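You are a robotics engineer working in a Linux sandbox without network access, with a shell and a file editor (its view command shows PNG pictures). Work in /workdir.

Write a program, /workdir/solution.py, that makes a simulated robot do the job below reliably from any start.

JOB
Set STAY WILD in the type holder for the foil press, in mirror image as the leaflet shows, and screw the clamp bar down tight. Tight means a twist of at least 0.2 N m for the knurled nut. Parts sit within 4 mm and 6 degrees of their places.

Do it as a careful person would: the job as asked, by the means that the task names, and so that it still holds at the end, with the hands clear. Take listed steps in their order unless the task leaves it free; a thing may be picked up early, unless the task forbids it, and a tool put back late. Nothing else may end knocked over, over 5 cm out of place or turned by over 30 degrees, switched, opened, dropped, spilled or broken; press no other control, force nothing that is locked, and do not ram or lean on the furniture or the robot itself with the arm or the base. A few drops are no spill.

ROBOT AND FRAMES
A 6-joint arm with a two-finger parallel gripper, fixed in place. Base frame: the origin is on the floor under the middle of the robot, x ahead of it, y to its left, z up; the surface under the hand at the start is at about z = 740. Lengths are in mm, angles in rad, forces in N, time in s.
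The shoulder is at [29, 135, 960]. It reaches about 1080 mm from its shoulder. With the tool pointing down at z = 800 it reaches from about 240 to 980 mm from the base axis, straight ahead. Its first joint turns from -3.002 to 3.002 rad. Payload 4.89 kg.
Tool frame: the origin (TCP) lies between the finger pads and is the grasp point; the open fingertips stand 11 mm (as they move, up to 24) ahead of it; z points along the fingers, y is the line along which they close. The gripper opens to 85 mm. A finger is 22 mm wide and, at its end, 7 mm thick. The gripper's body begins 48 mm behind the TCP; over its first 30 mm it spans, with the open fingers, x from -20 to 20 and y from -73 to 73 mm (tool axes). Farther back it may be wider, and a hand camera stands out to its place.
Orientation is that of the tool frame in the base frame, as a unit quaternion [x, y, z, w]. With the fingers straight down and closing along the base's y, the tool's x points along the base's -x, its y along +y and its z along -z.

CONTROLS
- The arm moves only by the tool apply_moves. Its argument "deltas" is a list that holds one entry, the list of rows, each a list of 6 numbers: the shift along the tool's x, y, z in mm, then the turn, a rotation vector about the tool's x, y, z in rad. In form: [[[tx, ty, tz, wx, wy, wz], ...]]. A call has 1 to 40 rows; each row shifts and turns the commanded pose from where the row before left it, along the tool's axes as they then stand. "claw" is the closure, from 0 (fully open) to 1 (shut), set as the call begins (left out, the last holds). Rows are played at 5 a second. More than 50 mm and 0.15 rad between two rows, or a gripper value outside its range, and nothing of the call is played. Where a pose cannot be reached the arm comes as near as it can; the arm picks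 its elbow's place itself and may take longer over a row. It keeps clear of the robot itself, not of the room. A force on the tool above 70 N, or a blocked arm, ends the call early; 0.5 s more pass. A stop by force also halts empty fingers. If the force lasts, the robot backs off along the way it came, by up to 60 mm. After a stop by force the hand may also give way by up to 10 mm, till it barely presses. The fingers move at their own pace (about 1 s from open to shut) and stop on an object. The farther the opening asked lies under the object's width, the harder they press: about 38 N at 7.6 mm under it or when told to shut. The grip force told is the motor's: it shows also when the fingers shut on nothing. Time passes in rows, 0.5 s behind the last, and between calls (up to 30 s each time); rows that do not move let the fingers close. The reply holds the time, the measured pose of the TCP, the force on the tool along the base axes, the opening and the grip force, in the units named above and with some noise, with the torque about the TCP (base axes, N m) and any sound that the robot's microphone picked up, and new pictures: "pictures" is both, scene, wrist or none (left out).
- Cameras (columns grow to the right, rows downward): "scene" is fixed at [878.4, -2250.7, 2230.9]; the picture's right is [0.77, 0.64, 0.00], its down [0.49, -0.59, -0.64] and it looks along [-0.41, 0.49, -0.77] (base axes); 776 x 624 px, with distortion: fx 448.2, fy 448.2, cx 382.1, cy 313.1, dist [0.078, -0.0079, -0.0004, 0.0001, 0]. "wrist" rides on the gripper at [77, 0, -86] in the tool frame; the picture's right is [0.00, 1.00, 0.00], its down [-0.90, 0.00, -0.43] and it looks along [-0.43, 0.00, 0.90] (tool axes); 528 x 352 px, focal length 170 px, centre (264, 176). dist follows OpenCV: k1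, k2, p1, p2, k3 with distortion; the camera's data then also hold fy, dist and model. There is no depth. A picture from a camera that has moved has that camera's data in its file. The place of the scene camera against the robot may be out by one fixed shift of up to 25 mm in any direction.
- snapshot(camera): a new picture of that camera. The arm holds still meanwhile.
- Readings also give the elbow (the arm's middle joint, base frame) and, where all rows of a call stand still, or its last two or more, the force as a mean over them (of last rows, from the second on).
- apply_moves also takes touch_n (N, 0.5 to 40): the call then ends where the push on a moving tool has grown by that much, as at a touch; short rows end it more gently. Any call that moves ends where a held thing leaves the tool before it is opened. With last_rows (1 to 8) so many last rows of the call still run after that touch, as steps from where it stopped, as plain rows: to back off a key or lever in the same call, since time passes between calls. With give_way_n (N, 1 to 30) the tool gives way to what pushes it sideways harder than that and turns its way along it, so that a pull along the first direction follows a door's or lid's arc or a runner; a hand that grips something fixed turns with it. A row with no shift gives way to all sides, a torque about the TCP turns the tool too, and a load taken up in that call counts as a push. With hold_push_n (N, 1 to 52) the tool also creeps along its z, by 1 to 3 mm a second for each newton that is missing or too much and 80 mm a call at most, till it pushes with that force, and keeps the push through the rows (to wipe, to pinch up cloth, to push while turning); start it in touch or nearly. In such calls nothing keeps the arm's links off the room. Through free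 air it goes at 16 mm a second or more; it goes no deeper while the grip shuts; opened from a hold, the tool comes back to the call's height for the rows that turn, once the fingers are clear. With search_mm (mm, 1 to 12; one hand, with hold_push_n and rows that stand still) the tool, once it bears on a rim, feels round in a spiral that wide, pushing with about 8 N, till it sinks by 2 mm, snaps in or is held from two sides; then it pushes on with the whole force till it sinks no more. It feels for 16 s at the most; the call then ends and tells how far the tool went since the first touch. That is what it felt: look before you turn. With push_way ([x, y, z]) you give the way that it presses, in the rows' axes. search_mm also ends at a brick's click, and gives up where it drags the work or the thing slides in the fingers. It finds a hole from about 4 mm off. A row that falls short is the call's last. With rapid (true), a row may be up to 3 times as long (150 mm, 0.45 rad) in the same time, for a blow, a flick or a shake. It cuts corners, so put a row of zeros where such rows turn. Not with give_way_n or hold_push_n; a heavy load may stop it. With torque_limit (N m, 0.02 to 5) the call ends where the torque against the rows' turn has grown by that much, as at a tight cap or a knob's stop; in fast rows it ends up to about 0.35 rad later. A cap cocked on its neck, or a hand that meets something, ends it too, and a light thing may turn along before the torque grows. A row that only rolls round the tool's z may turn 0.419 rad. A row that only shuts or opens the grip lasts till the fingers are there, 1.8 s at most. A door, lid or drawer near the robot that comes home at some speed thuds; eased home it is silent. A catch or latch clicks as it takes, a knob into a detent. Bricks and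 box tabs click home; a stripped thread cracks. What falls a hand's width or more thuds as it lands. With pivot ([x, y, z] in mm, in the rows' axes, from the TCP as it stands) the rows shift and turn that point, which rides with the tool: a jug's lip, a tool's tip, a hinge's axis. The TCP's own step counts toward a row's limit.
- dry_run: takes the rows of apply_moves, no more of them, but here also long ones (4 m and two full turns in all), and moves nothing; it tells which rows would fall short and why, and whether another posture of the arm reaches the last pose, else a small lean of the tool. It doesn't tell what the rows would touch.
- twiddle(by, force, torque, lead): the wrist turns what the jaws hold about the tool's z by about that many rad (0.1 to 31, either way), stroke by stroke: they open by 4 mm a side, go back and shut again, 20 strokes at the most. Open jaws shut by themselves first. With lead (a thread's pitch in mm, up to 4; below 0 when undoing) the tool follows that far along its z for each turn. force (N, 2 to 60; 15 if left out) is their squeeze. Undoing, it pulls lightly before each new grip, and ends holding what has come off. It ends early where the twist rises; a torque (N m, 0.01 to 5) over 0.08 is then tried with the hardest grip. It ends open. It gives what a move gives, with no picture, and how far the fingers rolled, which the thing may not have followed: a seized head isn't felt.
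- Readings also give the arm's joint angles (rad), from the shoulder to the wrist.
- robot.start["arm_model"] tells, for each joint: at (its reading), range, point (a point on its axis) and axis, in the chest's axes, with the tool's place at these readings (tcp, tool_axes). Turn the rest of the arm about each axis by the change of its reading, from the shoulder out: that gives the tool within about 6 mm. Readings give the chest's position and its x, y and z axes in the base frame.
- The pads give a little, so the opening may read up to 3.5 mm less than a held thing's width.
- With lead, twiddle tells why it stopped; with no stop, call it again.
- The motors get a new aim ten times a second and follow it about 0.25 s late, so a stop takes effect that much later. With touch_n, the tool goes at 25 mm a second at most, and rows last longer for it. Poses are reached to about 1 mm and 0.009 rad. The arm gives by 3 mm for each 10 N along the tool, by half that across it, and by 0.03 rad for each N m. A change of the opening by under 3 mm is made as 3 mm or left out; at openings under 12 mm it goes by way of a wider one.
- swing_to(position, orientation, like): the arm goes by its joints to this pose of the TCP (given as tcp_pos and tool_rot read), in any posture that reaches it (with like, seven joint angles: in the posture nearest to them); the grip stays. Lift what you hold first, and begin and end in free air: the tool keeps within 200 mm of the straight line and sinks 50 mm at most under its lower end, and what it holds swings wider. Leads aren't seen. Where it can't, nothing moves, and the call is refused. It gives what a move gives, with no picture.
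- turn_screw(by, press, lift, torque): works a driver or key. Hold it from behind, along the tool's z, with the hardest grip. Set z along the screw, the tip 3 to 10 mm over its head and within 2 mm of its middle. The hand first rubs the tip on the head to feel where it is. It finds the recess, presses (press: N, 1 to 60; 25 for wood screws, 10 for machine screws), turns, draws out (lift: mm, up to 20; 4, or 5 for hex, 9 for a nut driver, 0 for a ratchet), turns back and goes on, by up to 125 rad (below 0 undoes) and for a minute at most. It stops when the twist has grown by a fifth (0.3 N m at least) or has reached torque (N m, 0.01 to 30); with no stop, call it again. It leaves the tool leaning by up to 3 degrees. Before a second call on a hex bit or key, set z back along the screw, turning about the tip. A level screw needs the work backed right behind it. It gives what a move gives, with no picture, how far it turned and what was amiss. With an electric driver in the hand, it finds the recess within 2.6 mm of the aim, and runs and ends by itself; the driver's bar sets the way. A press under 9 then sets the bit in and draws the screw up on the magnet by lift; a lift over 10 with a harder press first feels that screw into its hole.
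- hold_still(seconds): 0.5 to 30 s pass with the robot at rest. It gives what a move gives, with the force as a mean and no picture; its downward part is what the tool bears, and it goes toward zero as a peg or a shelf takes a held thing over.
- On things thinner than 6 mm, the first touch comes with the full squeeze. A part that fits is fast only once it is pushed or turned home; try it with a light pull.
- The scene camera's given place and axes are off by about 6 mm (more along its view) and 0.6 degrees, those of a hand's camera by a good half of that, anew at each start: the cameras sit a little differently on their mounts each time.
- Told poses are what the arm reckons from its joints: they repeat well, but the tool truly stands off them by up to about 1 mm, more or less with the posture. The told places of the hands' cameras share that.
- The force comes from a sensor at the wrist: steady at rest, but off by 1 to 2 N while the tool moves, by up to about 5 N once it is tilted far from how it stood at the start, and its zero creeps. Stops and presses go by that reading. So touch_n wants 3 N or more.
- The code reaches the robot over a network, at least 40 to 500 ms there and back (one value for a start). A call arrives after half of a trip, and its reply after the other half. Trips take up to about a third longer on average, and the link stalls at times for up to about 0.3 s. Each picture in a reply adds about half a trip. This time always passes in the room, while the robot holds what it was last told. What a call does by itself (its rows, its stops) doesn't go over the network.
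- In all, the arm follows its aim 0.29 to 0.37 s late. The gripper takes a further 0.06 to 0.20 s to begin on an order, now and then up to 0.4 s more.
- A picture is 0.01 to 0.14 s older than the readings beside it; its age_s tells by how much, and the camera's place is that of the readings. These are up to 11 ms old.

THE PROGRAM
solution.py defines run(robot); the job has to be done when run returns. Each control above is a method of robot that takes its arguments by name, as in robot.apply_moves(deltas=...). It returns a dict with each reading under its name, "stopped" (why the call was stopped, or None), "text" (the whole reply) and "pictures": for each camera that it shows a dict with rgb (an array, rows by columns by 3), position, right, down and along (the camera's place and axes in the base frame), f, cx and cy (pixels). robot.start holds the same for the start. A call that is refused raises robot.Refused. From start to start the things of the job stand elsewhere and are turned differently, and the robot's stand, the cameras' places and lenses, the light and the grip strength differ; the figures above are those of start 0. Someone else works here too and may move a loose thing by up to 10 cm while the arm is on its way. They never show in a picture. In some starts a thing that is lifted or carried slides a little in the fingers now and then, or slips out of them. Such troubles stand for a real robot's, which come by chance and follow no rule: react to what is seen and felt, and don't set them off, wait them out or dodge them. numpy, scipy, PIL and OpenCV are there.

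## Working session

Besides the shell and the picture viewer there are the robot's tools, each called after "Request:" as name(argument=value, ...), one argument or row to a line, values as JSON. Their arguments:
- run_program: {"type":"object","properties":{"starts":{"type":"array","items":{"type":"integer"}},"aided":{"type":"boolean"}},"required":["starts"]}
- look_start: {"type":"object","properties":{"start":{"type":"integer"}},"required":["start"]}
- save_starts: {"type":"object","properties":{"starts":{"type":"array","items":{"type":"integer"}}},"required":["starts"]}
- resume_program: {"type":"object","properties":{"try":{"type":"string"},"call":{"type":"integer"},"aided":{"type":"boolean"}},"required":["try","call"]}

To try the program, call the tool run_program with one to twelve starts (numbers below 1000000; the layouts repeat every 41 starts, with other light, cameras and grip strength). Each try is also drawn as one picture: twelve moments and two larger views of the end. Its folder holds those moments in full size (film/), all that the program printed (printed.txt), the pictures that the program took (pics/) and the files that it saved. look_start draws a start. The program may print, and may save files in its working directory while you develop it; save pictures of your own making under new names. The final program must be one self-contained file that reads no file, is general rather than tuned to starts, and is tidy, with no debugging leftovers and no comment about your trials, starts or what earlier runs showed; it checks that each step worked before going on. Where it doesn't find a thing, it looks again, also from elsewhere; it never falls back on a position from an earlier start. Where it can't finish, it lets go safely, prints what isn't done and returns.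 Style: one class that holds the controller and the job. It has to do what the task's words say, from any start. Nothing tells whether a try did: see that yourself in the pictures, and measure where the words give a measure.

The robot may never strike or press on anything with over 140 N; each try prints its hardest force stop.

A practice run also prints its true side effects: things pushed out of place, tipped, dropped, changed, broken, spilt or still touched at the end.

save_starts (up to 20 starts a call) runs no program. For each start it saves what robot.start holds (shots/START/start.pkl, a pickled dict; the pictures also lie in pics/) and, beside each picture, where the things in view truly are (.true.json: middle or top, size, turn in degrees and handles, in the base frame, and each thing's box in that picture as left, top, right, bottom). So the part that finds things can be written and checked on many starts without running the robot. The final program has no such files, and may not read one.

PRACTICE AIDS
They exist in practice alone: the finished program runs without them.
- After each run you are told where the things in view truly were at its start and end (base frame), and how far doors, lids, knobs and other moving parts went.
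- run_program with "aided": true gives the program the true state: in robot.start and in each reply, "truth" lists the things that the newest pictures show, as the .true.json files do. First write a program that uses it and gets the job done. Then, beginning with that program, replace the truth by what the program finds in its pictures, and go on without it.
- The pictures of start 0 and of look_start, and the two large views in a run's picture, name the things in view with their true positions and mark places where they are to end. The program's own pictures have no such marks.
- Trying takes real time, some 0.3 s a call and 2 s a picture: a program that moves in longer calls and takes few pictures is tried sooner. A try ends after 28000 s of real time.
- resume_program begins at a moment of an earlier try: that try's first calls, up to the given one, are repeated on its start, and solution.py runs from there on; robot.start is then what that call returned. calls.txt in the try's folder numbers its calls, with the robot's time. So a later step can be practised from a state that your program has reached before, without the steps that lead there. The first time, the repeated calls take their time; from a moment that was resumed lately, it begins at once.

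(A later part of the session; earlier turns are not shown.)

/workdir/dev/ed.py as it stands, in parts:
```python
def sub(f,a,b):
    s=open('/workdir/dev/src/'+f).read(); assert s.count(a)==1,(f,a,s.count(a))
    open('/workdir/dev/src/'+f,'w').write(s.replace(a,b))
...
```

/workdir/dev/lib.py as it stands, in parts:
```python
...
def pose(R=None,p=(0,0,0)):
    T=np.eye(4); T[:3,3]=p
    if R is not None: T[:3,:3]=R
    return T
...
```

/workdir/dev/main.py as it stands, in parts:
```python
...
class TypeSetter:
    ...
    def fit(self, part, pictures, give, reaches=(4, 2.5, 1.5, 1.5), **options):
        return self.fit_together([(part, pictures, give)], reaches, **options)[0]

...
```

```bash
cd /workdir/dev; cat src/e_spots.py src/f_ident.py
```

```text
    def on_open_table(self, point):
        """Whether a point is within reach and not on the leaflet or in the tote."""
        tall = [part for part in self.furniture if part.shape is TOTE or part.shape is LEAFLET]
        return (330 < length(point[:2] - self.shoulder[:2]) < 1100
                and self.clearance(np.array([[*point[:2], TABLE + 15, 0]]), tall) > 0)

    @staticmethod
    def depth_along(eye, rays, parts):
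        """How far rays run from the eye before they meet one of some parts, in lengths of the ray."""
        depths = [ray_entry(carry(inverse(part.pose), eye[None])[0], rays @ part.pose[:3, :3], part.shape.boxes).min(1)
                  for part in parts]
        return np.min(depths + [np.full(len(rays), np.inf)], 0)

    def ground(self, point):
        """The height of the table, board, holder or set part under a point."""
        above = np.r_[point[:2], TABLE + 100]
        bases = [part for part in self.furniture if part.name in ('table', 'board')] + [self.holder]
        return above[2] - self.depth_along(above, -UP[None], bases + self.set_parts())[0]

    def spots(self, frame, score, floor):
        """The places on the open table where a map peaks."""
        points = [carry(frame, np.r_[peak * MAP_PIXEL, 0][None])[0] for peak in peaks(score, floor, 13)]
        return [np.r_[point[:2], self.ground(point)] for point in points if self.on_open_table(point)]

    def brass_map(self, frame, colours, known=()):
        """A map of the brass that belongs neither to the line as set so far nor to some known blocks."""
        brass = ramp(colours[BRASS], 0.5, 0.75)
        for part in self.set_parts():
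            if part.name in WIDTH:
                paint_out(brass, inverse(frame) @ part.pose, WIDTH[part.name] / 2 + 2, 24)
        for part in known:
            paint_out(brass, shift(*carry(inverse(frame), middle_of(part)[None])[0] - (4, 0, 0)), 20, 18)
        return cv2.GaussianBlur(brass, (0, 0), 3.5)

    def nut_spots(self, pictures, frame, colours):
        """Grey places that lie on wood, have a dark hole or have newly gained edges, the likeliest for a nut first."""
        radii = length(np.moveaxis(np.indices((23, 23)) - 11, 0, -1)) * MAP_PIXEL

        def mean(layer, inner, outer):
            kernel = ((radii >= inner) & (radii < outer)).astype(np.float32)
            return cv2.filter2D(layer, -1, kernel / kernel.sum())

        grey = 1 - ramp(np.abs(colours[[RED, BRASS, BLUE]]).max(0), 0.12, 0.3)
        wood = ramp(colours[BRASS], 0.12, 0.24)
        hole = ramp(mean(colours[BRIGHT], 6, 10) - mean(colours[BRIGHT], 0, 3), 0, 0.25)
        edges, first_edges = (ramp(self.top_view(views, frame, 18, prepare=edge_strength)[..., 0], 0.005, 0.04)
                              for views in (pictures, self.first_survey))
        signs = mean(wood, 15, 21) + 0.5 * hole + 0.5 * mean(edges, 0, 14)
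        fresh = np.maximum(mean(edges - first_edges, 0, 14), 0)
        return self.spots(frame, mean(grey, 0, 10) * signs + 2.5 * ramp(mean(grey, 0, 14), 0.3, 0.7) * fresh, 0.8)

    def bar_spot(self, pictures, frame):
        """The level pose of the bar's upper side, which may be near the table or high on other things."""
        levels = [(height, *self.match_strip(self.top_view(pictures, frame, height), frame, BLUE, 126, 12.5))
                  for height in (10, 22, 33, 44)]
        height, pose, _ = max(levels, key=lambda level: level[2] - abs(level[0] - 22) / 500)
        self.note('bar spot', *[f'{h}:{s:.2f}' for h, _, s in levels])
        return shift(z=height) @ pose

    def survey(self, swing, reach):
        """Maps the table from a fan of views, which may be swung round and moved outwards.

        Returns the pictures, the map's frame and its colours.
        """
        bearing = self.bearing(self.holder.pose[:3, 3])
        side = np.copysign(1, self.bearing(self.tool[:3, 3]) - bearing)
        fan = [(offset, 540, 420) for offset in np.linspace(0.9, -0.9, 6)]
        fan += [(offset, 660, 280) for offset in np.linspace(-0.72, 0.72, 7)]
        pictures = [self.overlook(bearing + side * offset + swing, radius + reach, height)
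                    for offset, radius, height in fan]
        self.first_survey = self.first_survey or pictures

        frame = self.map_frame(bearing)
        top = self.top_view(pictures, frame, 22)
        beside = np.vstack([patch(-130, 130, 45, 70), patch(-130, 130, -70, -45)])
        beside = carry(inverse(frame) @ self.holder.pose, np.insert(beside, 2, 0, axis=1))
        self.white = np.median(channels_of(sample(top, beside[:, :2] / MAP_PIXEL)), 0)
        self.furniture[1:] = max(self.furniture[1:], self.match_furniture(pictures, frame), key=len)
        return pictures, frame, self.colours(top)

    # ------------------------------------------------------------ close looks

    def shows(self, picture, point):
        """Whether a picture shows a point and its surroundings closely, and from above."""
        camera = self.camera(picture)
        ray = camera[:3, 3] - point
        pixel = project(self.lens, carry(inverse(camera), point[None]))
        return (length(ray) < 215 and ray[2] > 0.72 * length(ray) and sample(picture.free, pixel)[0] > 26
                and self.unhidden(camera[:3, 3], point[None], self.furniture)[0])

    def look_closely(self, point, pictures, count=3):
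        """Pictures of a point from different sides: some from a list, and new ones, which join the list."""
        bearing = self.bearing(point)
        lens_free = free_pixels(self.lens, self.mount, FULL_OPENING)
        offsets = np.vstack([ring(radius, 8, start=bearing, end=bearing + 2 * np.pi) for radius in (35, 75)])
        cameras = []
        for roll, lean, height in itertools.product((0, 0.9, -0.9, 1.8, -1.8, 2.7, -2.7), (0, 0.25, 0.5), (140, 175)):
            camera = turn(z=bearing) @ turn(y=-lean) @ pointing_down(np.pi + roll) @ self.mount
            cameras += [placed(camera, point + (*offset, height)) for offset in offsets]
        views = [SimpleNamespace(tool=camera @ inverse(self.mount), free=lens_free) for camera in cameras]
        views = [view for view in views if self.reachable(view.tool, 12) and self.shows(view, point)]

        def direction(view):
            return unit(self.camera(view)[:3, 3] - point)

        def novelty(view, others):
            return min([length(direction(view) - direction(other)) for other in others] + [0.65])

        def cost(view):
            distance, angle = apart(self.tool, view.tool)
            remoteness = length(self.camera(view)[:3, 3] - point)
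            return distance / 400 + angle / 2 + remoteness / 100 - 5 * novelty(view, good)

        good = []
        for picture in reversed(pictures):
            if self.shows(picture, point) and novelty(picture, good) > 0.3:
                good.append(picture)
        obstacles = self.obstacles()
        while len(good) < count and views:
            views.sort(key=cost)
            while views and self.clearance(self.swept([views[0].tool], FULL_OPENING), obstacles) < 6:
                views.pop(0)
            if views:
                pictures.append(self.travel(views.pop(0).tool, FULL_OPENING, look=True))
                good.append(pictures[-1])
        return good[:count + 1]

    # ------------------------------------------------------------ telling what lies where

    def outline_planes(self, picture, point):
        """Planes (normal, offset) through the camera that touch the patch of brass seen near a point."""
        camera = self.camera(picture)
        rows, columns = np.indices(self.lens.size)
        rays = unit(np.dstack([(np.dstack([columns, rows]) - self.lens.centre) / self.lens.f, np.ones(rows.shape)]))
        miss = length(np.cross(rays, carry(inverse(camera), point[None])[0]))
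        near = miss < 48
        others, taken = self.set_parts() + self.loose_blocks(), np.zeros(self.lens.size, bool)
        taken[near] = self.depth_along(camera[:3, 3], rays[near] @ camera[:3, :3].T, others) < np.inf
        free = np.minimum(picture.free, cv2.distanceTransform(np.uint8(~taken), cv2.DIST_L2, 3))
        brass = (self.colours(picture.rgb)[BRASS] > 0.47) & (free > 3) & near
        _, labels = cv2.connectedComponents(brass.astype(np.uint8))
        votes = np.bincount(labels.ravel(), (brass * np.exp(-(miss / 14) ** 2)).ravel())
        if votes.max() < 15:
            return np.zeros((0, 4))
        inside = labels == votes.argmax()
        ahead = unit(rays[inside].mean(0))
        right = unit(np.cross((0, 1, 0), ahead))
        sideways = ring(1, 16) @ np.array([right, np.cross(ahead, right)])
        slopes = rays[inside] @ sideways.T / (rays[inside] @ ahead)[:, None]
        whole = ((free > 5) & (miss < 46))[inside][slopes.argmax(0)]
        normals = unit(sideways - slopes.max(0)[:, None] * ahead)[whole] @ camera[:3, :3].T
        return np.c_[normals, normals @ camera[:3, 3]]

    def block_guesses(self, planes, point, letter, firmness):
        """Poses that make a block touch its outline's planes, each with its misfit; firmness keeps them level."""
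        shape = block_shape(letter)
        face = [(x, y, BLOCK_HEIGHT) for x in shape.boxes[0, :, 0] * 0.6 for y in (-15, 7)]
        corners = np.vstack([list(itertools.product(*box.T)) for box in shape.boxes] + [face]) - shape.middle
        yaws = np.arange(12) * np.pi / 6
        turns = Rotation.from_matrix([(turn(z=yaw) @ lie)[:3, :3] for lie in shape.lies for yaw in yaws])
        places, strayed = np.tile(point, (len(turns), 1)), np.zeros((len(turns), 6))
        stiffness = np.array([1e-4, 1e-4, 1e-3, firmness, firmness, 3])
        for tolerance in (8, 5, 3, 2, 1.5, 1.5):
            spokes = corners @ turns.as_matrix().transpose(0, 2, 1)
            touching = np.take_along_axis(spokes, (planes[:, :3] @ spokes.transpose(0, 2, 1)).argmax(2)[..., None], 1)
            misses = planes[:, 3] - ((touching + places[:, None]) * planes[:, :3]).sum(-1)
            slopes = np.dstack([np.broadcast_to(planes[:, :3], touching.shape), np.cross(touching, planes[:, :3])])
            weighted = slopes.transpose(0, 2, 1) / (1 + (misses[:, None] / tolerance) ** 2)
            steps = np.linalg.solve(weighted @ slopes + np.diag(stiffness),
                                    weighted @ misses[..., None] - (stiffness * strayed)[..., None])[..., 0]
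            places, turns, strayed = places + steps[:, :3], Rotation.from_rotvec(steps[:, 3:]) * turns, strayed + steps
        lowest = places[:, 2] + spokes[..., 2].min(1)
        afloat = lowest - np.clip(lowest, TABLE - 2, max(self.ground(point), TABLE + BOARD_HEIGHT) + 2)
        oddness = np.repeat([0, 0.1, 0.1, 0.25, 0.25, 0.25], len(yaws))
        misfits = np.log1p((misses / 1.2) ** 2).mean(1) + oddness + 0.01 * afloat ** 2
        guesses = []
        for k in np.argsort(misfits)[:20]:
            pose = shift(*places[k]) @ turn(*turns[k].as_rotvec()) @ shift(*-shape.middle)
            if all(apart(pose, guess.pose)[1] > 0.25 for _, guess in guesses):
                guesses.append((misfits[k], make_part(shape, pose, letter)))
        return guesses[:3]

    def fit_resting(self, part, pictures):
        """Fits a block that lies at rest on level ground, unless the pictures show that it leans."""
        loose = self.fit(part, pictures, LOOSE, (5, 3, 2, 1.5))
        flat = min(loose, part, key=lambda fit: length(settling(fit)))
        flat = make_part(flat.shape, swung(flat.pose, middle_of(flat), settling(flat)), flat.name)
        flat = self.fit(flat, pictures, sliding_give(flat.pose[2, :3], 10), (5, 3, 2, 1.5))
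        return loose if length(settling(loose)) > 0.14 and loose.support > flat.support + 0.03 else flat

    def fit_lying(self, name, points, pictures, turns):
        """The best fit of a part that lies in any of its ways, with its middle over one of some points."""
        shape, fits = shape_of(name), []
        for lie, point in itertools.product(shape.lies, points):
            alike = shape is NUT and abs(lie[2, 2]) > 0.99
            for yaw in np.arange(1 if alike else turns) * 2 * np.pi / turns:
                guess = make_part(shape, turn(z=yaw) @ lie @ shift(*-shape.middle), name)
                guess.pose = shift(*point[:2], point[2] - lowest_of(guess)) @ guess.pose
                fits.append(self.fit(guess, pictures, sliding_give(lie[2, :3], 2), (6, 4, 2.5, 1.5)))
        return max(fits, key=lambda fit: fit.count * (fit.support - shape.plain))

    def letters_left(self):
        return [letter for letter in LINE if letter not in self.done]

    def loose_blocks(self):
        """The loose blocks that have been read."""
        return [part for part in self.parts if hasattr(part, 'readings')]

    def read_block(self, point, pictures, thorough=False):
        """For each letter that is left the best fit of its block to what lies at a point, with the evidence for it."""
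        def weigh(fit, misfit):
            afloat = np.abs(lowest_of(fit) - np.array([TABLE, TABLE + BOARD_HEIGHT, self.ground(point)])).min()
            fit.evidence = (fit.count * (fit.support - 0.35) / len(pictures) - 20 * misfit
                            + 30 * max(fit.mark_support - 0.5, 0) - 3 * max(afloat - 1, 0))
            best[fit.name] = max(fit, best.get(fit.name, fit), key=lambda other: other.evidence)

        planes = np.vstack([self.outline_planes(picture, point) for picture in pictures] + [np.zeros((0, 4))])
        if len(planes) < 20:
            return {}
        guesses = [guess for letter in self.letters_left() for firmness in (40, 4000)
                   for guess in self.block_guesses(planes, point, letter, firmness)]
        least, closest = min(guesses, key=lambda guess: guess[0])
        best = {}
        for misfit, guess in guesses:
            if misfit < least + 0.6:
                weigh(self.fit_resting(guess, pictures), misfit - least)
        if thorough:
            middle = middle_of(closest)
            for letter in self.letters_left():
                weigh(self.fit_lying(letter, [np.r_[middle[:2], self.ground(middle)]], pictures, 18), 0.1)
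        return best

    def read_nut(self, point, pictures):
        """The nut that lies at a point, if there is one. Where that is unclear, it is looked at from more sides."""
        points = [np.r_[point[:2] + offset, self.ground(point)] for offset in [(0, 0), *ring(6, 5), *ring(12, 9)]]
        for count in (3, 5):
            views = self.look_closely(points[0] + 12 * UP, pictures, count)
            nut = self.fit_lying('nut', points, views, 12)
            if not 0.27 < nut.support < 0.48:
                break
        loose = self.fit(nut, views, LOOSE, (5, 3, 2, 1.5))
        self.note('nut', len(views), point, nut.pose[:3, 3], np.degrees(np.arccos(min(1, nut.pose[2, 2]))), nut.support, nut.count, 'loose', np.degrees(np.arccos(min(1, loose.pose[2, 2]))), loose.support)
        if loose.support > nut.support + 0.05 and loose.pose[:3, 2] @ nut.pose[:3, 2] < np.cos(0.27):
            nut = loose
        nut.pose = nut.pose @ turn(z=np.arctan2(nut.pose[2, 1], nut.pose[2, 0]))
        return nut if nut.support > 0.3 else None

    def read_bar(self, top, lies):
        """The bar whose upper side lies at about a pose, if there is one. It counts as flat unless it plainly leans."""
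        ends = carry(top, np.array([(-100, 0, 0), (100, 0, 0)]))
        pictures = [picture for end in ends for picture in self.look_closely(end, [], 2)]
        fits = []
        for lie, side, height in itertools.product(lies, (0, -8, 8), (-20, -12, -4, 4, 12)):
            guess = make_part(BAR, top @ shift(0, side, height) @ lie @ shift(*-BAR.middle), 'bar')
            fit = self.fit(guess, pictures, UNROLLED if lie is BAR.lies[0] else LOOSE, (9, 6, 4, 2.5, 1.5))
            if lie is BAR.lies[0] or abs(fit.pose[2, 1]) > 0.2:
                fits.append(self.fit(fit, pictures, FIXED, (1.5,), creases=True))
        bar = max(fits, key=lambda fit: fit.support + 0.25 * fit.crease_support - 0.05 * (abs(fit.pose[2, 1]) > 0.2))
        self.note('bar', bar.pose[:3, 3], bar.pose[2, :2], bar.support, bar.mark_support)
        if bar.pose[2, 2] < 0:
            bar.pose = bar.pose @ shift(z=BAR_HEIGHT) @ turn(x=np.pi)
        return bar if bar.support > 0.4 else None

    def known(self, name):
        """The loose parts that are known and would do for a step."""
        return [part for part in self.parts if part.name and part.shape is shape_of(name)]

    def occupied(self, point, distance):
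        """Whether a known loose part or a nut on its stud lies within a distance of a point, seen from above."""
        parts = self.parts + [part for part in self.set_parts() if part.shape is NUT]
        return any(length((middle_of(part) - point)[:2]) < distance for part in parts)

    def forget(self, part):
        self.parts = [other for other in self.parts if other is not part]

    def add_block(self, point, pictures):
        """Reads the block at a point, and gives each loose block the letter that suits it best, all considered."""
        for count in (3, 5):
            readings = self.read_block(point, self.look_closely(point, pictures, count), thorough=count > 3)
            best = max(readings.values(), key=lambda fit: fit.evidence, default=None)
            self.note('block', count, point, *[f'{f.name}:{f.evidence:.0f}/{np.degrees(np.arccos(min(1, f.pose[2, 2]))):.0f}' for f in sorted(readings.values(), key=lambda f: -f.evidence)[:3]])
            if best and best.evidence > 18:
                break
        if best is None or best.evidence < 4:
            return
        letters = self.letters_left()
        self.parts.append(make_part(best.shape, best.pose))
        self.parts[-1].readings = readings
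        blocks = self.loose_blocks()
        evidence = [[block.readings[letter].evidence if letter in block.readings else -50 for letter in letters]
                    for block in blocks]
        chosen = dict(zip(*linear_sum_assignment(np.array(evidence), maximize=True)))
        for k, block in enumerate(blocks):
            fit = block.readings.get(letters[chosen[k]]) if k in chosen else None
            if fit is None or fit.evidence < max(evidence[k]) - 12:
                block.name = None
            elif fit.name != block.name:
                block.shape, block.pose, block.name = fit.shape, fit.pose, fit.name

    def recalibrate(self, readings, pictures):
        """Refines the camera's mount, and the holder with it, on blocks whose letters read clearly."""
        fits = [max(reading.values(), key=lambda fit: fit.evidence) for reading in readings if reading]
        sightings = [(fit, [picture for picture in pictures if self.shows(picture, middle_of(fit))], LOOSE)
                     for fit in fits if fit.mark_support > 0.5 and upright(fit)]
        sightings = [sighting for sighting in sightings if sighting[1]]
        self.holder = self.fit_together([(self.holder, self.holder_pictures, sliding_give(UP, 1.0)), *sightings],
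                                        (3, 2.5, 2, 1.5, 1.5), calibrate=True)[0]
        self.note('recal', len(sightings), self.holder.pose[:3, 3], self.holder.support, twist(inverse(self.told_mount) @ self.mount) * [1, 1, 1, 100, 100, 100])

    def find_nuts(self, spots, pictures):
        """Looks at one spot after the other until the missing nuts are plainly seen, and keeps the likeliest."""
        missing = sum(name not in self.done for name in NUTS) - len(self.known(NUTS[0]))
        solids = [part for part in self.obstacles() if part.shape is not STUDS]
        found = []
        for spot in spots:
            if sum(nut.support > 0.36 for nut in found) < missing and not self.occupied(spot, 24):
                nut = self.read_nut(spot, pictures)
                if (nut and not self.occupied(middle_of(nut), 18)
                        and self.clearance(np.array([[*middle_of(nut), 4]]), solids) > 0):
                    found.append(nut)
                    self.parts.append(nut)
        for nut in sorted(found, key=lambda nut: -nut.support)[missing:]:
            self.forget(nut)

    def find_blocks(self, spots, pictures):
        """Looks closely at some spots, and reads the blocks that lie there."""
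        spots = sorted(spots, key=lambda spot: abs(self.bearing(spot) - self.bearing(self.tool[:3, 3])))
        views = [(spot + 12 * UP, self.look_closely(spot + 12 * UP, pictures)) for spot in spots]
        if len(views) > 4:
            self.recalibrate([self.read_block(*view) for view in views], pictures)
        for point, _ in views:
            self.add_block(point, pictures)

    def take_stock(self, swing, reach, least_brass):
        """Maps the table, forgets the loose parts that are gone, and looks closely at what is new."""
        overview, frame, colours = self.survey(swing, reach)
        brass, nut_spots = self.brass_map(frame, colours), self.nut_spots(overview, frame, colours)
        bar_pose = self.bar_spot(overview, frame)
        for part in self.parts:
            if part.name in WIDTH:
                there = sample(brass, carry(inverse(frame), middle_of(part)[None])[:, :2] / MAP_PIXEL)[0] > 0.1
            else:
                spots = [bar_pose[:3, 3]] if part.shape is BAR else nut_spots if part.shape is NUT else []
                there = any(length((middle_of(part) - spot)[:2]) < 22 for spot in spots)
            if not there:
                self.forget(part)
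        pictures, tried = [], []
        # Of two blocks that touch, the second shows on the map once the first is known.
        while not all(self.known(letter) for letter in self.letters_left()):
            spots = self.spots(frame, self.brass_map(frame, colours, self.loose_blocks()), least_brass)
            spots = [spot for spot in spots if all(length(spot - other) > 12 for other in tried)]
            if not spots:
                break
            tried += spots
            self.parts += [make_part(LUMP, shift(*spot)) for spot in spots + nut_spots[:2]]
            self.find_blocks(spots, pictures)
            self.parts = [part for part in self.parts if part.shape is not LUMP]
        self.find_nuts(nut_spots[:16 if 'bar' in self.done else 4], pictures)
        if 'bar' not in self.done and not self.known('bar'):
            self.parts += filter(None, [self.read_bar(bar_pose, BAR.lies)])
        self.note('stock', *[f'{p.name}{middle_of(p).round().astype(int)}/{np.degrees(np.arccos(min(1, p.pose[2, 2]))):.0f}' for p in self.parts])

    def search(self, name):
        """Takes stock, each time from other viewpoints and in the end afresh, until a part for a step is known."""
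        for attempt, (swing, reach) in enumerate([(0, 0), (0.15, -80), (-0.15, 50), (0, -150)]):
            if attempt == 2:
                self.parts = []
            self.take_stock(swing, reach, least_brass=0.3 if attempt < 2 else 0.18)
            if self.known(name):
                return
        raise RuntimeError(f'{name} was not found')
```

```bash
cd /workdir/dev; cat src/g_plan.py; cat f13.py
```

```text
    # ------------------------------------------------------------ planning grasps

    def places_for(self, name):
        """The poses, all as good as each other, in which a part is to end."""
        if name in NUTS:
            seat = shift((STUD_X, -STUD_X)[NUTS.index(name)], STUD_Y, LEDGE_TOP + BAR_HEIGHT)
            return [self.holder.pose @ seat @ turn(z=yaw) for yaw in NUT_TURNS]
        if name == 'bar':
            return [self.holder.pose @ shift(0, STUD_Y, LEDGE_TOP) @ turn(z=yaw) for yaw in (0, np.pi)]
        x = POCKET_END - sum(WIDTH[letter] for letter in LINE[:LINE.index(name)]) - WIDTH[name] / 2
        return [self.holder.pose @ shift(x, (POCKET_FRONT + POCKET_BACK) / 2, FLOOR)]

    def best_place(self, name, grasp):
        """That place for a part where the hand has room and its last joint is least turned, if there is one."""
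        tall = [part for part in self.furniture if part.name in ('tote', 'leaflet')]
        options = []
        for place in self.places_for(name):
            tool = self.leaned(place @ grasp.tool, place[:3, 3], 0.1)
            gap = self.clearance(self.swept([tool, shift(z=HOVER) @ tool], grasp.width + 14), tall, 30)
            if gap > 0 and self.reachable(tool):
                options.append((abs(self.posture(tool)[2] + 0.3) - gap / 20, place))
        return min(options, key=lambda option: option[0])[1] if options else None

    def bumps_at(self, tool):
        """How often the fingers have met something on their way to about this pose."""
        return sum(length((tool - other)[:3] @ (0, 0, 20, 1)) < 10 and abs(tool[:3, 1] @ other[:3, 1]) > 0.98
                   for other in self.bumps)

    def approach(self, part, grasp, skew=(0, 0, 0)):
        """The tool's pose for a grasp and an opening with which the hand can come and go, or None.

        skew turns the fingers out of line with the part, which then has to yield as they close.
        """
        tool = part.pose @ grasp.tool @ swung(np.eye(4), pads_at(grasp.width), skew)
        if self.posture(tool)[1] < -250 * part.shape.play:
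            return None
        tool = self.leaned(tool, middle_of(part), part.shape.play)
        tools = np.array([tool @ shift(z=-HOVER * share) for share in (0, 0.3, 0.6, 1)]
                         + [shift(z=HOVER * share) @ tool for share in (0.5, 1)])
        others = self.obstacles(part)
        if (-tool[2, 2] < np.cos(MOST_TILT) or not self.reachable(tool) or not self.reachable(tools, -8).all()
                or self.clearance(self.swept([tool], grasp.width), others, 1) < 0):
            return None
        for opening in grasp.width + np.array([20, 14, 9])[self.bumps_at(tool):]:
            if any(skew) and self.clearance(self.swept(tools[:4], opening), [part]) < 0:
                break
            gap = self.clearance(self.swept(tools, opening), others, 4)
            if gap >= 0:
                merit = grasp.merit + gap / 4 + (opening - grasp.width) / 10 - abs(self.posture(tool)[2]) / 10
                return SimpleNamespace(grasp=grasp, tool=tool, opening=opening, merit=merit, skew=length(skew))
        return None

    def direct_approach(self, part):
        """The best approach with which a part can go straight to its place, or None."""
        options = [self.approach(part, grasp) for grasp in part.shape.fitting]
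        step = NUTS[NUTS[0] in self.done] if part.shape is NUT else part.name
        options = [option for option in options if option and self.best_place(step, option.grasp) is not None]
        return max(options, default=None, key=lambda option: option.merit)

    @staticmethod
    def all_grasps(part):
        """The grasps that come from above and leave enough of the part's faces between the pads, firmest first."""
        grasps = list(part.shape.fitting)
        for (frame, width, face), angle in itertools.product(part.shape.grips, np.radians(np.arange(0, 360, 7.5))):
            axes = frame @ turn(y=angle)
            tilt = np.arccos(np.clip(-(part.pose @ axes)[2, 2], -1, 1))
            if tilt > MOST_TILT:
                continue
            points = carry(inverse(axes) @ frame, np.insert(face, 1, 0, axis=1))
            middle = carry(inverse(axes), part.shape.middle[None])[0]
            for side, depth in itertools.product(np.arange(-14, 14.1, 1.75), np.arange(-10, 12.1, 1.5)):
                pressed = points[(np.abs(points[:, 0] - side) < 11) & (points[:, 2] < depth)]
                if len(pressed) > 20:
                    merit = (2 * np.log(min(len(pressed), 250) / 250) - length((pressed.mean(0) - middle)[::2]) / 10
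                             - abs(side - pressed[:, 0].mean()) / 10 - tilt)
                    grasps.append(make_grasp(axes @ shift(side, 0, depth - tip_ahead(width)), width, merit))
        return sorted(grasps, key=lambda grasp: -grasp.merit)

    def clears(self, part, grasp, stances):
        """Whether a grasp keeps the fingers off the rest of the part, and off the ground in some stances.

        A stance is a pose of the part, and how much wider than the part the fingers are.
        """
        for pose, extra in stances:
            tool, balls = pose @ grasp.tool, hand_balls(round(grasp.width + extra))
            floor = lowest_of(make_part(part.shape, pose))
            if -tool[2, 2] < np.cos(MOST_TILT) or (carry(tool, balls[:, :3])[:, 2] - balls[:, 3]).min() < floor + 1.7:
                return False
        balls = hand_balls(round(grasp.width + 6))
        balls = np.c_[carry(grasp.tool, balls[:, :3]), balls[:, 3]]
        return self.clearance(balls, [make_part(part.shape, shift())]) >= 0

    def free_spots(self, part):
        """A few level spots with room all round, on the boards or else beside the holder."""
        on_board = np.insert(patch(-105, 105, -75, 75, 15), 2, BOARD_HEIGHT, axis=1)
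        beside = np.array([(x, y, 0) for x in (-60, 0, 60) for y in (-85, 85)])
        spots = [carry(board.pose, on_board) for board in self.furniture if board.shape is BOARD]
        spots = np.vstack(spots or [carry(self.holder.pose, beside)])
        others = [other for other in self.obstacles(part) if other.name not in ('board', 'table')]
        room = np.array([self.clearance(np.array([[*spot + 10 * UP, 0]]), others, 70) for spot in spots])
        merits = (room - np.maximum(length((spots - self.shoulder)[:, :2]) - 700, 0) / 5
                  - length(spots - middle_of(part)) / 30)
        chosen = []
        for spot in spots[np.argsort(-merits)]:
            if len(chosen) < 3 and all(length(spot - other) > 50 for other in chosen):
                chosen.append(spot)
        return chosen

    def stand_for(self, part, grasp, rest, spots):
        """A pose on a free spot in which a part can be put down, and from where it can go on; or None."""
        start = part.pose @ grasp.tool
        for spot in spots:
            poses = [shift(*spot) @ turn(z=yaw) @ rest for yaw in np.arange(18) * np.pi / 9]
            for pose in sorted(poses, key=lambda pose: apart(start, pose @ grasp.tool)[1]):
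                with self.supposing(part, pose) as moved:
                    option = self.approach(moved, grasp)
                    body = np.insert(carry(shift(z=4) @ pose, part.shape.points), 3, 0, axis=1)
                    if (option and self.reachable(option.tool, 20) and option.opening > grasp.width + 10
                            and self.clearance(body, self.obstacles(moved)) > 0):
                        if (self.direct_approach(moved) if upright(moved)
                                else part.shape is BAR or self.detour(moved, part.shape.rests[:1])):
                            return pose
        return None

    @contextmanager
    def supposing(self, part, pose):
        """Lets the planning go on as if a part lay at another pose."""
        parts, moved = self.parts, make_part(part.shape, pose, part.name)
        self.parts = [other for other in parts if other is not part] + [moved]
        try:
            yield moved
        finally:
            self.parts = parts

    def detour(self, part, rests, skew=0.0):
        """An approach to a part with which it can be put down in a better way, and that way; or None."""
        grasps, spots = self.all_grasps(part)[::5 if skew else 1], self.free_spots(part)
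        skews = np.insert(ring(skew, 8 if skew else 1), 1, 0, axis=1)
        for rest in rests:
            stances = [(rest, 0), (rest, 14)] + ([] if skew else [(part.pose, 0)])
            usable = (make_grasp(grasp.tool @ turn(z=flip), grasp.width, grasp.merit) for grasp in grasps
                      if self.clears(part, grasp, stances) for flip in (0, np.pi))
            options = filter(None, (self.approach(part, grasp, skew) for grasp in usable for skew in skews))
            for option in sorted(itertools.islice(options, 24), key=lambda option: -option.merit)[:6]:
                if self.stand_for(part, option.grasp, rest, spots) is not None:
                    return option, rest
        return None

from off import *
import os
from multiprocessing import Pool
def one(run):
    L=logs(run); ls=open(f'/workdir/runs/{run}/out.txt').readlines(); out=[]
    for l,n in zip(ls,ls[1:]):
        w=l.split()
        if w[2]=='bar' and w[3].startswith('[') and not (run=='019_start92' and int(w[0]) not in (49,227,276)):
            k=int(w[0]); seat='seat' in n; J,_=state(run,k+(not seat),L); P=[pic(J,L[i]) for i in range(k-3,k+1) if L[i].get('pictures')]
            T=[t for i in range(k+1) for t in L[i].get('truth') or [] if t['name']=='clamp bar'][-1]
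            it=iter([P[:2],P[2:]]); J.look_closely=lambda *a:next(it); J.note=lambda *a:None
            b=J.read_bar(shift(*np.add(T['centre'],(1,1,3)))@turn(z=np.radians(T['yaw'])),BAR.lies)
            tilt=min(T['tilt'],180-T['tilt']); got=b and np.degrees(np.arccos(min(1,b.pose[2,2])))
            err=b and middle_of(b)-T['centre']
            out.append((b is not None and abs(got-tilt)<8 and np.abs(err).max()<3.5,seat,err,f'{run} {k} seat {seat} tilt {tilt} got {got} err {err}'))
    return out
with Pool(2) as p: O=sum(p.map(one,[os.path.basename(d) for d in sorted(glob.glob('/workdir/runs/02[01]_start*')+glob.glob('/workdir/runs/019_start*'))]),[])
print(len(O),sum(o[0] for o in O),'sd',np.std([o[2] for o in O if o[0]],0))
for o in O:
    if not o[0]: print(o[3])
```

```bash
cd /workdir/dev; cat src/h_job.py
```

```text
    # ------------------------------------------------------------ handling parts

    def confirm(self, part, picture):
        """Refines the pose of a part that should not have moved, and fails if the picture does not show it there."""
        seen = self.fit(part, [picture], sliding_give(part.pose[2, :3]), (5, 3, 2, 1.5), covers=self.obstacles(part))
        distance, angle = apart(part.pose, seen.pose)
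        self.note('confirm', part.name, seen.support, seen.mark_support, seen.count, twist(inverse(part.pose) @ seen.pose))
        if seen.support < part.shape.plain or distance > 5 or (angle > 0.15 and part.shape is not NUT):
            raise Mishap('the part is not where it was')
        part.pose = placed(part.pose, seen.pose[:3, 3]) if part.shape is NUT else seen.pose

    def check_hold(self, picture):
        """Measures how far the held part has slid down between the pads, and tells whether it is seen there."""
        held = self.held
        across, up = held.pose[1, :3], self.carried().pose[2, :3]
        down = unit(across * (across @ up) - up)
        give = block_diag(0.3 * np.eye(3) + 5 * np.outer(down, down), 0.005 * np.eye(3))
        guesses = [make_part(held.shape, self.carried().pose @ shift(*slide * down)) for slide in (0, 3.5, 7)]
        fits = [self.fit(guess, [picture], give, (4, 2.5, 1.5)) for guess in guesses]
        seen = fits[np.argmax([fit.support - 0.03 * k for k, fit in enumerate(fits)])]
        self.note('hold', held.name, np.array([f.support for f in fits]), seen.count, 'slid', twist(inverse(self.carried().pose) @ seen.pose))
        plain = seen.support > held.shape.plain - 0.05
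        if plain and held.shape is not BAR and apart(self.carried().pose, seen.pose)[0] > 1.0:
            held.pose = inverse(self.tool) @ seen.pose
        return plain

    def pick(self, part, approach):
        """Takes a part and lifts it."""
        offset = inverse(part.pose) @ approach.tool
        self.in_doubt = part
        self.confirm(part, self.travel(approach.tool @ shift(z=-HOVER), approach.opening, look=True))
        for _ in range(3):
            if self.feel(part.pose @ offset, force=5.0, look=True):
                self.bumps.append(part.pose @ offset)
                raise Mishap('the fingers met something on their way to the part')
            self.confirm(part, self.picture())
            if apart(self.tool, part.pose @ offset)[0] < 1.2:
                break
        self.move(opening=0)
        width = approach.grasp.width
        self.note('closed', self.opening, self.reply['finger_force'], twist(inverse(part.pose @ offset) @ self.tool))
        if not width - 3.5 < self.opening < width + 2 + 20 * approach.skew:
            raise Mishap('the fingers did not close on the part')
        pose = inverse(self.tool) @ part.pose
        closing = pose @ approach.grasp.tool
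        pads = carry(closing, pads_at(width)[None])[0]
        pose = shift(y=-pads[1]) @ swung(pose, pads, turn_onto(closing[:3, 1], np.array([0, 1, 0])))
        self.forget(part)
        self.held = make_part(part.shape, pose, part.name)
        self.held.width, self.held.origin = width, part.pose
        self.move(shift(z=HOVER) @ self.tool, step=12)
        if self.opening > width + 2:
            raise Mishap('the part sits askew between the fingers')

    def carried(self):
        """The held part in the base frame."""
        return make_part(self.held.shape, self.tool @ self.held.pose, self.held.name)

    def held_grasp(self):
        return make_grasp(inverse(self.held.pose), self.held.width)

    def tool_for(self, pose):
        """The tool's pose that brings the held part to a pose."""
        return self.leaned(pose @ inverse(self.held.pose), pose[:3, 3], 0.1)

    def held_in(self, frame):
        """Where the held part is, in some frame."""
        return (inverse(frame) @ self.carried().pose)[:3, 3]

    def let_go(self, opening):
        """Opens the fingers, and returns the part that they held."""
        part, self.held = self.carried(), None
        self.move(opening=opening)
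        return part

    def back_off(self, distance=HOVER):
        """Draws the fingers straight back, and takes a picture."""
        return self.move(self.tool @ shift(z=-distance), step=10, look=True)

    def put_down(self, rests):
        """Puts the held part on a free spot, or else back where it was, and looks how it stands."""
        part, grasp = self.carried(), self.held_grasp()
        spots = self.free_spots(part)
        stands = (self.stand_for(part, grasp, rest, spots) for rest in rests)
        pose = next((stand for stand in stands if stand is not None), self.held.origin)
        self.note('put down', pose is not self.held.origin, pose[:3, 3], np.degrees(np.arccos(-self.tool_for(pose)[2, 2])))
        self.check_hold(self.travel(self.tool_for(shift(z=HOVER) @ pose), look=True))
        if not self.feel(self.tool_for(shift(z=6) @ pose)):
            self.feel(self.tool_for(shift(z=-5) @ pose), step=1.5)
        self.note('touched down', self.carried().pose[:3, 3] - pose[:3, 3])
        self.in_doubt = part = self.let_go(grasp.width + 12)
        self.parts.append(part)
        self.back_off()
        if part.shape is NUT:
            self.parts += filter(None, [self.read_nut(middle_of(part), [])])
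        elif part.shape is not BAR:
            self.add_block(middle_of(part), [])
        self.forget(part)

    def rearrange(self, part):
        """Puts a part that cannot go straight to its place down in a better way, or else a neighbour that hinders."""
        def distance(other):
            return length(middle_of(other) - middle_of(part))

        near = [other for other in self.parts if other.name and distance(other) < 65]
        for skew, other in itertools.product((0, 0.2, 0.35), sorted(near, key=distance)):
            plan = self.detour(other, other.shape.rests[:1] if upright(other) else other.shape.rests, skew)
            if plan:
                approach, rest = plan
                self.note('detour', other.name, 'skew', skew, approach.merit, approach.opening, approach.grasp.width, np.degrees(np.arccos(-approach.tool[2, 2])), rest[2, 2])
                self.pick(other, approach)
                self.put_down([rest, *other.shape.rests])
                return
        self.in_doubt = part
        raise Mishap('there is no room to take the part')

    # ------------------------------------------------------------ the steps of the job

    def holder_stands(self, picture):
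        """Whether most of what a picture shows of the holder and of the parts in it is where it was."""
        votes = 0
        for part in [self.holder, *self.set_parts()]:
            covers = [other for other in [self.carried(), *self.set_parts()] if other.name != part.name]
            seen = self.fit(part, [picture], sliding_give(UP), (5, 3, 2, 1.5), covers=covers)
            self.note('stands', part.name, seen.support, seen.count, apart(part.pose, seen.pose)[0])
            if seen.count > 15:
                votes += seen.count if seen.support > 0.4 and apart(part.pose, seen.pose)[0] < 3 else -seen.count
        return votes >= 0

    def hover_over(self, name, height):
        """Brings the held part over its place from the side, checks the hold and the holder, and returns the place."""
        place = self.best_place(name, self.held_grasp())
        if place is None:
            raise Mishap('the part cannot be brought to its place as it is held')
        across = self.holder.pose[:3, 1]
        over = self.tool_for(place @ shift(z=height))
        beside = shift(*across * np.copysign(65, across @ (self.tool - over)[:3, 3])) @ over
        room = self.clearance(self.swept([beside], self.opening, self.held), self.obstacles())
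        if room > 5 and self.reachable(beside):
            self.travel(beside)
        picture = self.travel(over, look=True)
        if not self.check_hold(picture):
            raise Mishap('the part does not sit in the fingers as it should')
        if not self.holder_stands(picture):
            self.in_doubt = self.holder
            raise Mishap('the holder is not where it was')
        return place

    def set_block(self, letter):
        """Lowers the held block into the holder by touch, and slides it up to the line."""
        place = self.hover_over(letter, 42)
        last = letter == LINE[-1]
        aim = np.array([-1.8 if last else -3.0, -0.5])
        self.move(self.tool_for(place @ shift(*aim, 28)), step=6)
        for _ in range(7):
            below = self.tool_for(place @ shift(*aim, -6))
            if not self.feel(below, step=2.0):
                raise Mishap('the block does not meet the holder')
            if 3 <= self.held_in(place)[2] < RAIL_TOP - FLOOR - 1:
                self.feel(below, step=2.0, force=10.0)
            height = self.held_in(place)[2]
            self.note('down', self.held_in(place), self.reply['wrist_force'])
            if height < 3:
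                break
            self.check_hold(self.move(shift(z=3) @ self.tool, step=3, look=True))
            if height > 13:
                aim += (-1.0, 0)
            elif height > LEDGE_TOP - FLOOR - 0.7:
                aim += (0.5 if last else -0.4, -0.8)
            else:
                aim += (0, 0.9)
            self.move(self.tool_for(place @ shift(*aim, height + 3)), step=1.5)
        else:
            raise Mishap('the block does not go into the holder')
        if not last:
            self.feel(shift(*place[:3, 0] * (1.5 - self.held_in(place)[0]) + 0.3 * UP) @ self.tool, step=1.0)
            self.note('packed', self.held_in(place), self.reply['stopped'] is not None)
        self.let_go(34)
        self.check_block(letter, place)

    def in_place(self, part, name):
        """Whether a block or the bar sits in its place."""
        limits = (7, 0.035) if name == 'bar' else (3.8, 0.1)
        return any(np.less(apart(place, part.pose), limits).all() for place in self.places_for(name))

    def check_block(self, letter, place):
        """Backs off, and fails unless a block is seen in its place."""
        block = make_part(block_shape(letter), place)
        seen = self.fit(block, [self.back_off()], sliding_give(UP, 0.5), (5, 3, 2, 1.5), covers=self.obstacles())
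        self.note('placed', letter, seen.support, seen.mark_support, seen.count, twist(inverse(place) @ seen.pose))
        if max(seen.support, seen.mark_support) < 0.4 or not self.in_place(seen, letter):
            raise Mishap('the block does not sit in its place')

    def bar_tool(self, place, offsets):
        """The tool's pose that puts the held bar's two holes at some offsets from the tops of the studs."""
        one, other = HOLES + (STUD_TOP - LEDGE_TOP) * UP + offsets
        return self.tool_for(place @ shift(*(one + other) / 2) @ turn(*turn_onto(HOLES[1], other - one)))

    def thread(self, place, offsets, end):
        """Lowers one hole of the held bar over its stud, and feels by a push from the side whether it has caught."""
        chosen = np.eye(2)[end][:, None]
        self.move(self.bar_tool(place, offsets + chosen * (0, 0, 10)), step=4)
        self.feel(self.bar_tool(place, offsets), step=1.0)
        lowered, bar = self.tool, self.carried().pose
        heights = carry(inverse(place) @ bar, HOLES)[:, 2] - (STUD_TOP - LEDGE_TOP)
        aside = self.bar_tool(place, np.c_[offsets[:, :2], heights] + chosen * (0, 5.5, 0))
        caught = heights.mean() < offsets[:, 2].mean() + 3.5 and self.feel(aside, step=1.0, force=3.5)
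        self.note('thread', end, (carry(inverse(place) @ bar, HOLES) - HOLES - 21 * UP).ravel(), caught, (carry(inverse(place) @ self.carried().pose, HOLES) - HOLES - 21 * UP)[end])
        self.move(lowered)
        hole, pads = carry(bar, HOLES)[end], carry(lowered, pads_at(self.opening)[None])[0]
        if not caught and hole[2] < TABLE + STUD_TOP:
            # An end that stands on the stud has turned the bar between the pads.
            on_stud = np.r_[hole[:2], TABLE + STUD_TOP]
            self.held.pose = inverse(lowered) @ swung(bar, pads, turn_onto(hole - pads, on_stud - pads))
        return caught

    def set_bar(self):
        """Slips one hole of the held bar over its stud, then the other, and lets the bar go."""
        place = self.hover_over('bar', 45)
        for x, y in [(0, 0), *ring(1.8, 4, start=np.pi / 2, end=2.5 * np.pi), *ring(3, 8)]:
            if self.thread(place, np.array([(x, y, -6), (x, y, 7)]), 0):
                x, y, _ = carry(inverse(place) @ self.carried().pose, HOLES)[0] - HOLES[0]
                for side in (0, 1.8, -1.8, 3.3, -3.3):
                    if self.thread(place, np.array([(x, y, -6), (x, side, -6)]), 1):
                        self.let_go(34)
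                        self.back_off(60)
                        return self.check_bar(place)
                break
        raise Mishap('the bar does not go onto the studs')

    def check_bar(self, place):
        """Fails unless both ends of the bar are seen in their places."""
        bar = self.read_bar(place @ shift(z=BAR_HEIGHT), BAR.lies[:1])
        self.note('bar seat', bar and twist(inverse(place) @ bar.pose))
        if not bar or not self.in_place(bar, 'bar'):
            raise Mishap('the bar does not sit in its place')

    def lower_onto_stud(self, place):
        """Lowers the held nut until it sits on the stud's thread, feeling for the stud if need be."""
        top = STUD_TOP + TABLE - place[2, 3]
        for offset in [(0, 0), *ring(2, 4)]:
            self.move(self.tool_for(place @ shift(*offset, top + 4)), step=6)
            self.feel(self.tool_for(place @ shift(*offset, top - 8)), step=1.0, force=5.0)
            self.note('stud', self.held_in(place) - top * UP, self.reply['stopped'] is not None)
            if self.held_in(place)[2] > top - 4:
                self.read(self.robot.apply_moves(deltas=[[[0.0] * 6] * 5], hold_push_n=8, search_mm=3))
                self.note('search', self.held_in(place) - top * UP, self.reply['stopped'])
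            if self.held_in(place)[2] <= top - 4:
                return
            self.check_hold(self.move(shift(z=15) @ self.tool, step=4, look=True))
        raise Mishap('the nut does not go onto the stud')

    def set_nut(self, name):
        """Sets the held nut on its stud, runs it down and tightens it."""
        place = self.hover_over(name, 24)
        self.lower_onto_stud(place)
        grip_height = self.held_grasp().tool[2, 3]
        self.held = None
        for _ in range(8):
            left = self.tool[2, 3] - grip_height - place[2, 3]
            turns = np.clip(left + 1, 1, 4.9)
            self.read(self.robot.twiddle(by=float(2 * np.pi * turns), force=15, torque=0.08, lead=1))
            self.note('twiddle', left, self.opening, self.reply['stopped'], self.reply['text'].split('\n')[-3:-1])
            if self.opening < 20:
                raise Mishap('the nut came off the stud')
            if (self.reply['stopped'] or left < 0.5) and self.tighten(place):
                return self.check_nut(place)
        raise RuntimeError(f'the {name} does not get tight')

    def check_nut(self, place):
        """Backs off, and fails unless a nut is seen right down on the bar; in doubt it is looked at from more sides."""
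        def is_down(pictures):
            nut = self.fit(make_part(NUT, place), pictures, ON_STUD, (5, 3, 2, 1.5))
            self.note('nut seat', len(pictures), nut.support, nut.pose[2, 3] - place[2, 3])
            return nut.support > NUT.plain and nut.pose[2, 3] < place[2, 3] + 3

        if not is_down([self.back_off(50)]) and not is_down(self.look_closely(place[:3, 3] + 12 * UP, [])):
            raise RuntimeError('the nut binds before it is down on the bar')

    def tighten(self, place):
        """Turns a nut on with the hardest grip, and tells whether it bore well over the twist asked for."""
        most = 0.0
        for _ in range(3):
            tool = self.leaned(place @ NUT.fitting[0].tool, place[:3, 3], 0.1)
            tool = tool @ turn(z=-0.6 - self.posture(tool)[2])
            self.move(placed(tool, np.r_[self.tool[:2, 3], tool[2, 3]]), step=4, opening=36)
            zero = np.mean([self.robot.hold_still(seconds=0.5)['wrist_torque'][2] for _ in range(3)])
            self.move(opening=0)
            twists = [0.0]
            while len(twists) < 30 and most < 1.45 * TIGHT:
                self.read(self.robot.apply_moves(deltas=[[[0, 0, 0, 0, 0, 0.03]]]))
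                twists.append(self.reply['wrist_torque'][2] - zero)
                most = max(most, np.mean(twists[-2:]))
            self.note('tighten', self.opening, zero, most, np.array(twists))
            self.move(opening=36)
            if not 0.5 * TIGHT < most < 1.35 * TIGHT:
                break
        return most > 1.2 * TIGHT

    # ------------------------------------------------------------ the job

    def recover(self):
        """After a mishap: puts down what the hand still holds, frees the hand, and forgets what may have moved."""
        doubted = self.in_doubt
        self.read(self.robot.apply_moves(deltas=[[[0.0] * 6]]))
        if self.held and self.opening > self.held.width - 4:
            self.move(shift(z=HOVER) @ self.tool, step=10)
            self.put_down(self.held.shape.rests)
        else:
            self.held = None
            if self.reply['finger_force'] > 5:
                self.move(opening=self.opening + 8)
            with suppress(Mishap):
                self.back_off()
        self.forget(doubted)
        if doubted is self.holder:
            self.follow_holder()

    def advance(self, name):
        """Does the next thing that a step needs, and tells whether the step is then done."""
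        parts = self.known(name)
        if not parts:
            self.search(name)
            return False
        if name not in NUTS and self.in_place(parts[0], name):
            self.forget(parts[0])
            return True
        for part in parts:
            approach = self.direct_approach(part)
            if approach:
                self.pick(part, approach)
                if name in NUTS:
                    self.set_nut(name)
                elif name == 'bar':
                    self.set_bar()
                else:
                    self.set_block(name)
                return True
        self.rearrange(parts[0])
        return False

    def install(self, name):
        """Finds a part and brings it to its place, trying again where something goes wrong."""
        upset = False
        for _ in range(24):
            try:
                if upset:
                    self.recover()
                    upset = False
                if self.advance(name):
                    self.done.append(name)
                    return
            except (Mishap, self.robot.Refused) as mishap:
                print(f'{name}: {mishap}')
                self.note('MISHAP', name, mishap, self.tool[:3, 3])
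                upset = True
        raise RuntimeError(f'{name} could not be put in its place')

    def run(self):
        try:
            self.find_holder()
            for name in STEPS:
                self.install(name)
            self.move(shift(z=80) @ self.tool)
            print('The line is set and the clamp bar is screwed down.')
        except Exception as trouble:
            print(f'Stopped: {trouble}. Not done: {", ".join(name for name in STEPS if name not in self.done)}.')
            self.in_doubt = None
            with suppress(Exception):
                self.recover()
```

```bash
cd /workdir/dev; cat ed.py | head -30; cat > e34.py <<'EOF'
from ed import *
sub('f_ident', """        bar = max(fits, key=lambda fit: fit.support + 0.25 * fit.crease_support - 0.05 * (abs(fit.pose[2, 1]) > 0.2))
""", """        bar = max(fits, key=lambda fit: fit.support + 0.25 * fit.crease_support + 0.15 * fit.mark_support
                  - 0.05 * (abs(fit.pose[2, 1]) > 0.2))
""")
EOF
head -5 e33.py; cat build.sh; cat final.py; cat d2.py
```

```text
def sub(f,a,b):
    s=open('/workdir/dev/src/'+f).read(); assert s.count(a)==1,(f,a,s.count(a))
    open('/workdir/dev/src/'+f,'w').write(s.replace(a,b))
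def between(f,a,b,new):
    s=open('/workdir/dev/src/'+f).read(); assert s.count(a)==1,(f,a,s.count(a)); i=s.index(a); j=s.index(b,i) if b else len(s)
    open('/workdir/dev/src/'+f,'w').write(s[:i]+new+s[j:])
from ed import *
sub('f_ident.py','''            give = UNROLLED if lie is BAR.lies[0] else LOOSE
            fits.append(self.fit(guess, pictures, give, (9, 6, 4, 2.5, 1.5)))
        bar = max(fits, key=lambda fit: fit.support - 0.1 * (abs(fit.pose[2, 1]) > 0.02))
''','''            fit = self.fit(guess, pictures, UNROLLED if lie is BAR.lies[0] else LOOSE, (9, 6, 4, 2.5, 1.5))
#!/bin/bash
cd /workdir/dev; cat src/[a-y]_*.py > main.py; cat main.py tail.py $1 > ../solution.py; python -m py_compile ../solution.py
import re,glob,ast,sys
src=''.join(open(f).read() for f in sorted(glob.glob('/workdir/dev/src/[a-y]_*.py')))
src=src.replace("    def note(self, *words):\n        pass\n","")
src=''.join(l for l in src.splitlines(True) if not l.strip().startswith('self.note('))
src=re.sub(r'\n\n\n+(    \S)',r'\n\n\1',src)
src=re.sub(r'(\S)\n(    # -----)',r'\1\n\n\2',src)
src=re.sub(r'(\S)\n+(class |# -----)',r'\1\n\n\n\2',src)
src=src.rstrip('\n')+'\n\n\ndef run(robot):\n    TypeSetter(robot).run()\n'
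open(sys.argv[1] if len(sys.argv)>1 else '/workdir/dev/final_out.py','w').write(src)
tree=ast.parse(src)
for i,l in enumerate(src.split('\n'),1):
    if len(l)>120: print(i,len(l),l)
words=re.findall(r'[A-Za-z_]\w*',src)
from collections import Counter
C=Counter(words)
for n in ast.walk(tree):
    if isinstance(n,(ast.FunctionDef,ast.ClassDef)) and C[n.name]<2: print('unused',n.name)
    if isinstance(n,ast.Name) and isinstance(n.ctx,ast.Store) and C[n.id]<2: print('unused',n.id)
    if isinstance(n,ast.Attribute) and isinstance(n.ctx,ast.Store) and C[n.attr]<2: print('unused attr',n.attr)
    if isinstance(n,ast.alias) and C[n.asname or n.name]<2: print('unused import',n.name)
    if isinstance(n,ast.FunctionDef):
        st={m.id for m in ast.walk(n) if isinstance(m,ast.Name) and isinstance(m.ctx,ast.Store)}|{a.arg for a in n.args.args}
        ld={m.id for m in ast.walk(n) if isinstance(m,ast.Name) and isinstance(m.ctx,ast.Load)}
        for v in st-ld-{'_'}: print('unused local',n.name,v)
print(len(src.split('\n')),'lines')
def dev(J): J.run()
```

```bash
cd /workdir/dev; sed -i "s/'f_ident'/'f_ident.py'/" e34.py; python e34.py && ./build.sh d2.py && time python f13.py
```

```text
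107 103 sd [0.66 0.57 0.82]
019_start82 315 seat True tilt 0 got 0.5085868256492803 err [-0.88 -0.25  4.76]
020_start84 395 seat False tilt 6 got 71.16867362192536 err [ 1.06  2.79 28.22]
020_start90 307 seat False tilt 16 got 0.38405051835897314 err [ 0.11 -0.71  0.79]
021_start99 509 seat False tilt 18 got 31.463283776400992 err [0.23 0.28 2.57]
real	1m17.593s
user	2m16.041s
sys	0m2.662s
```

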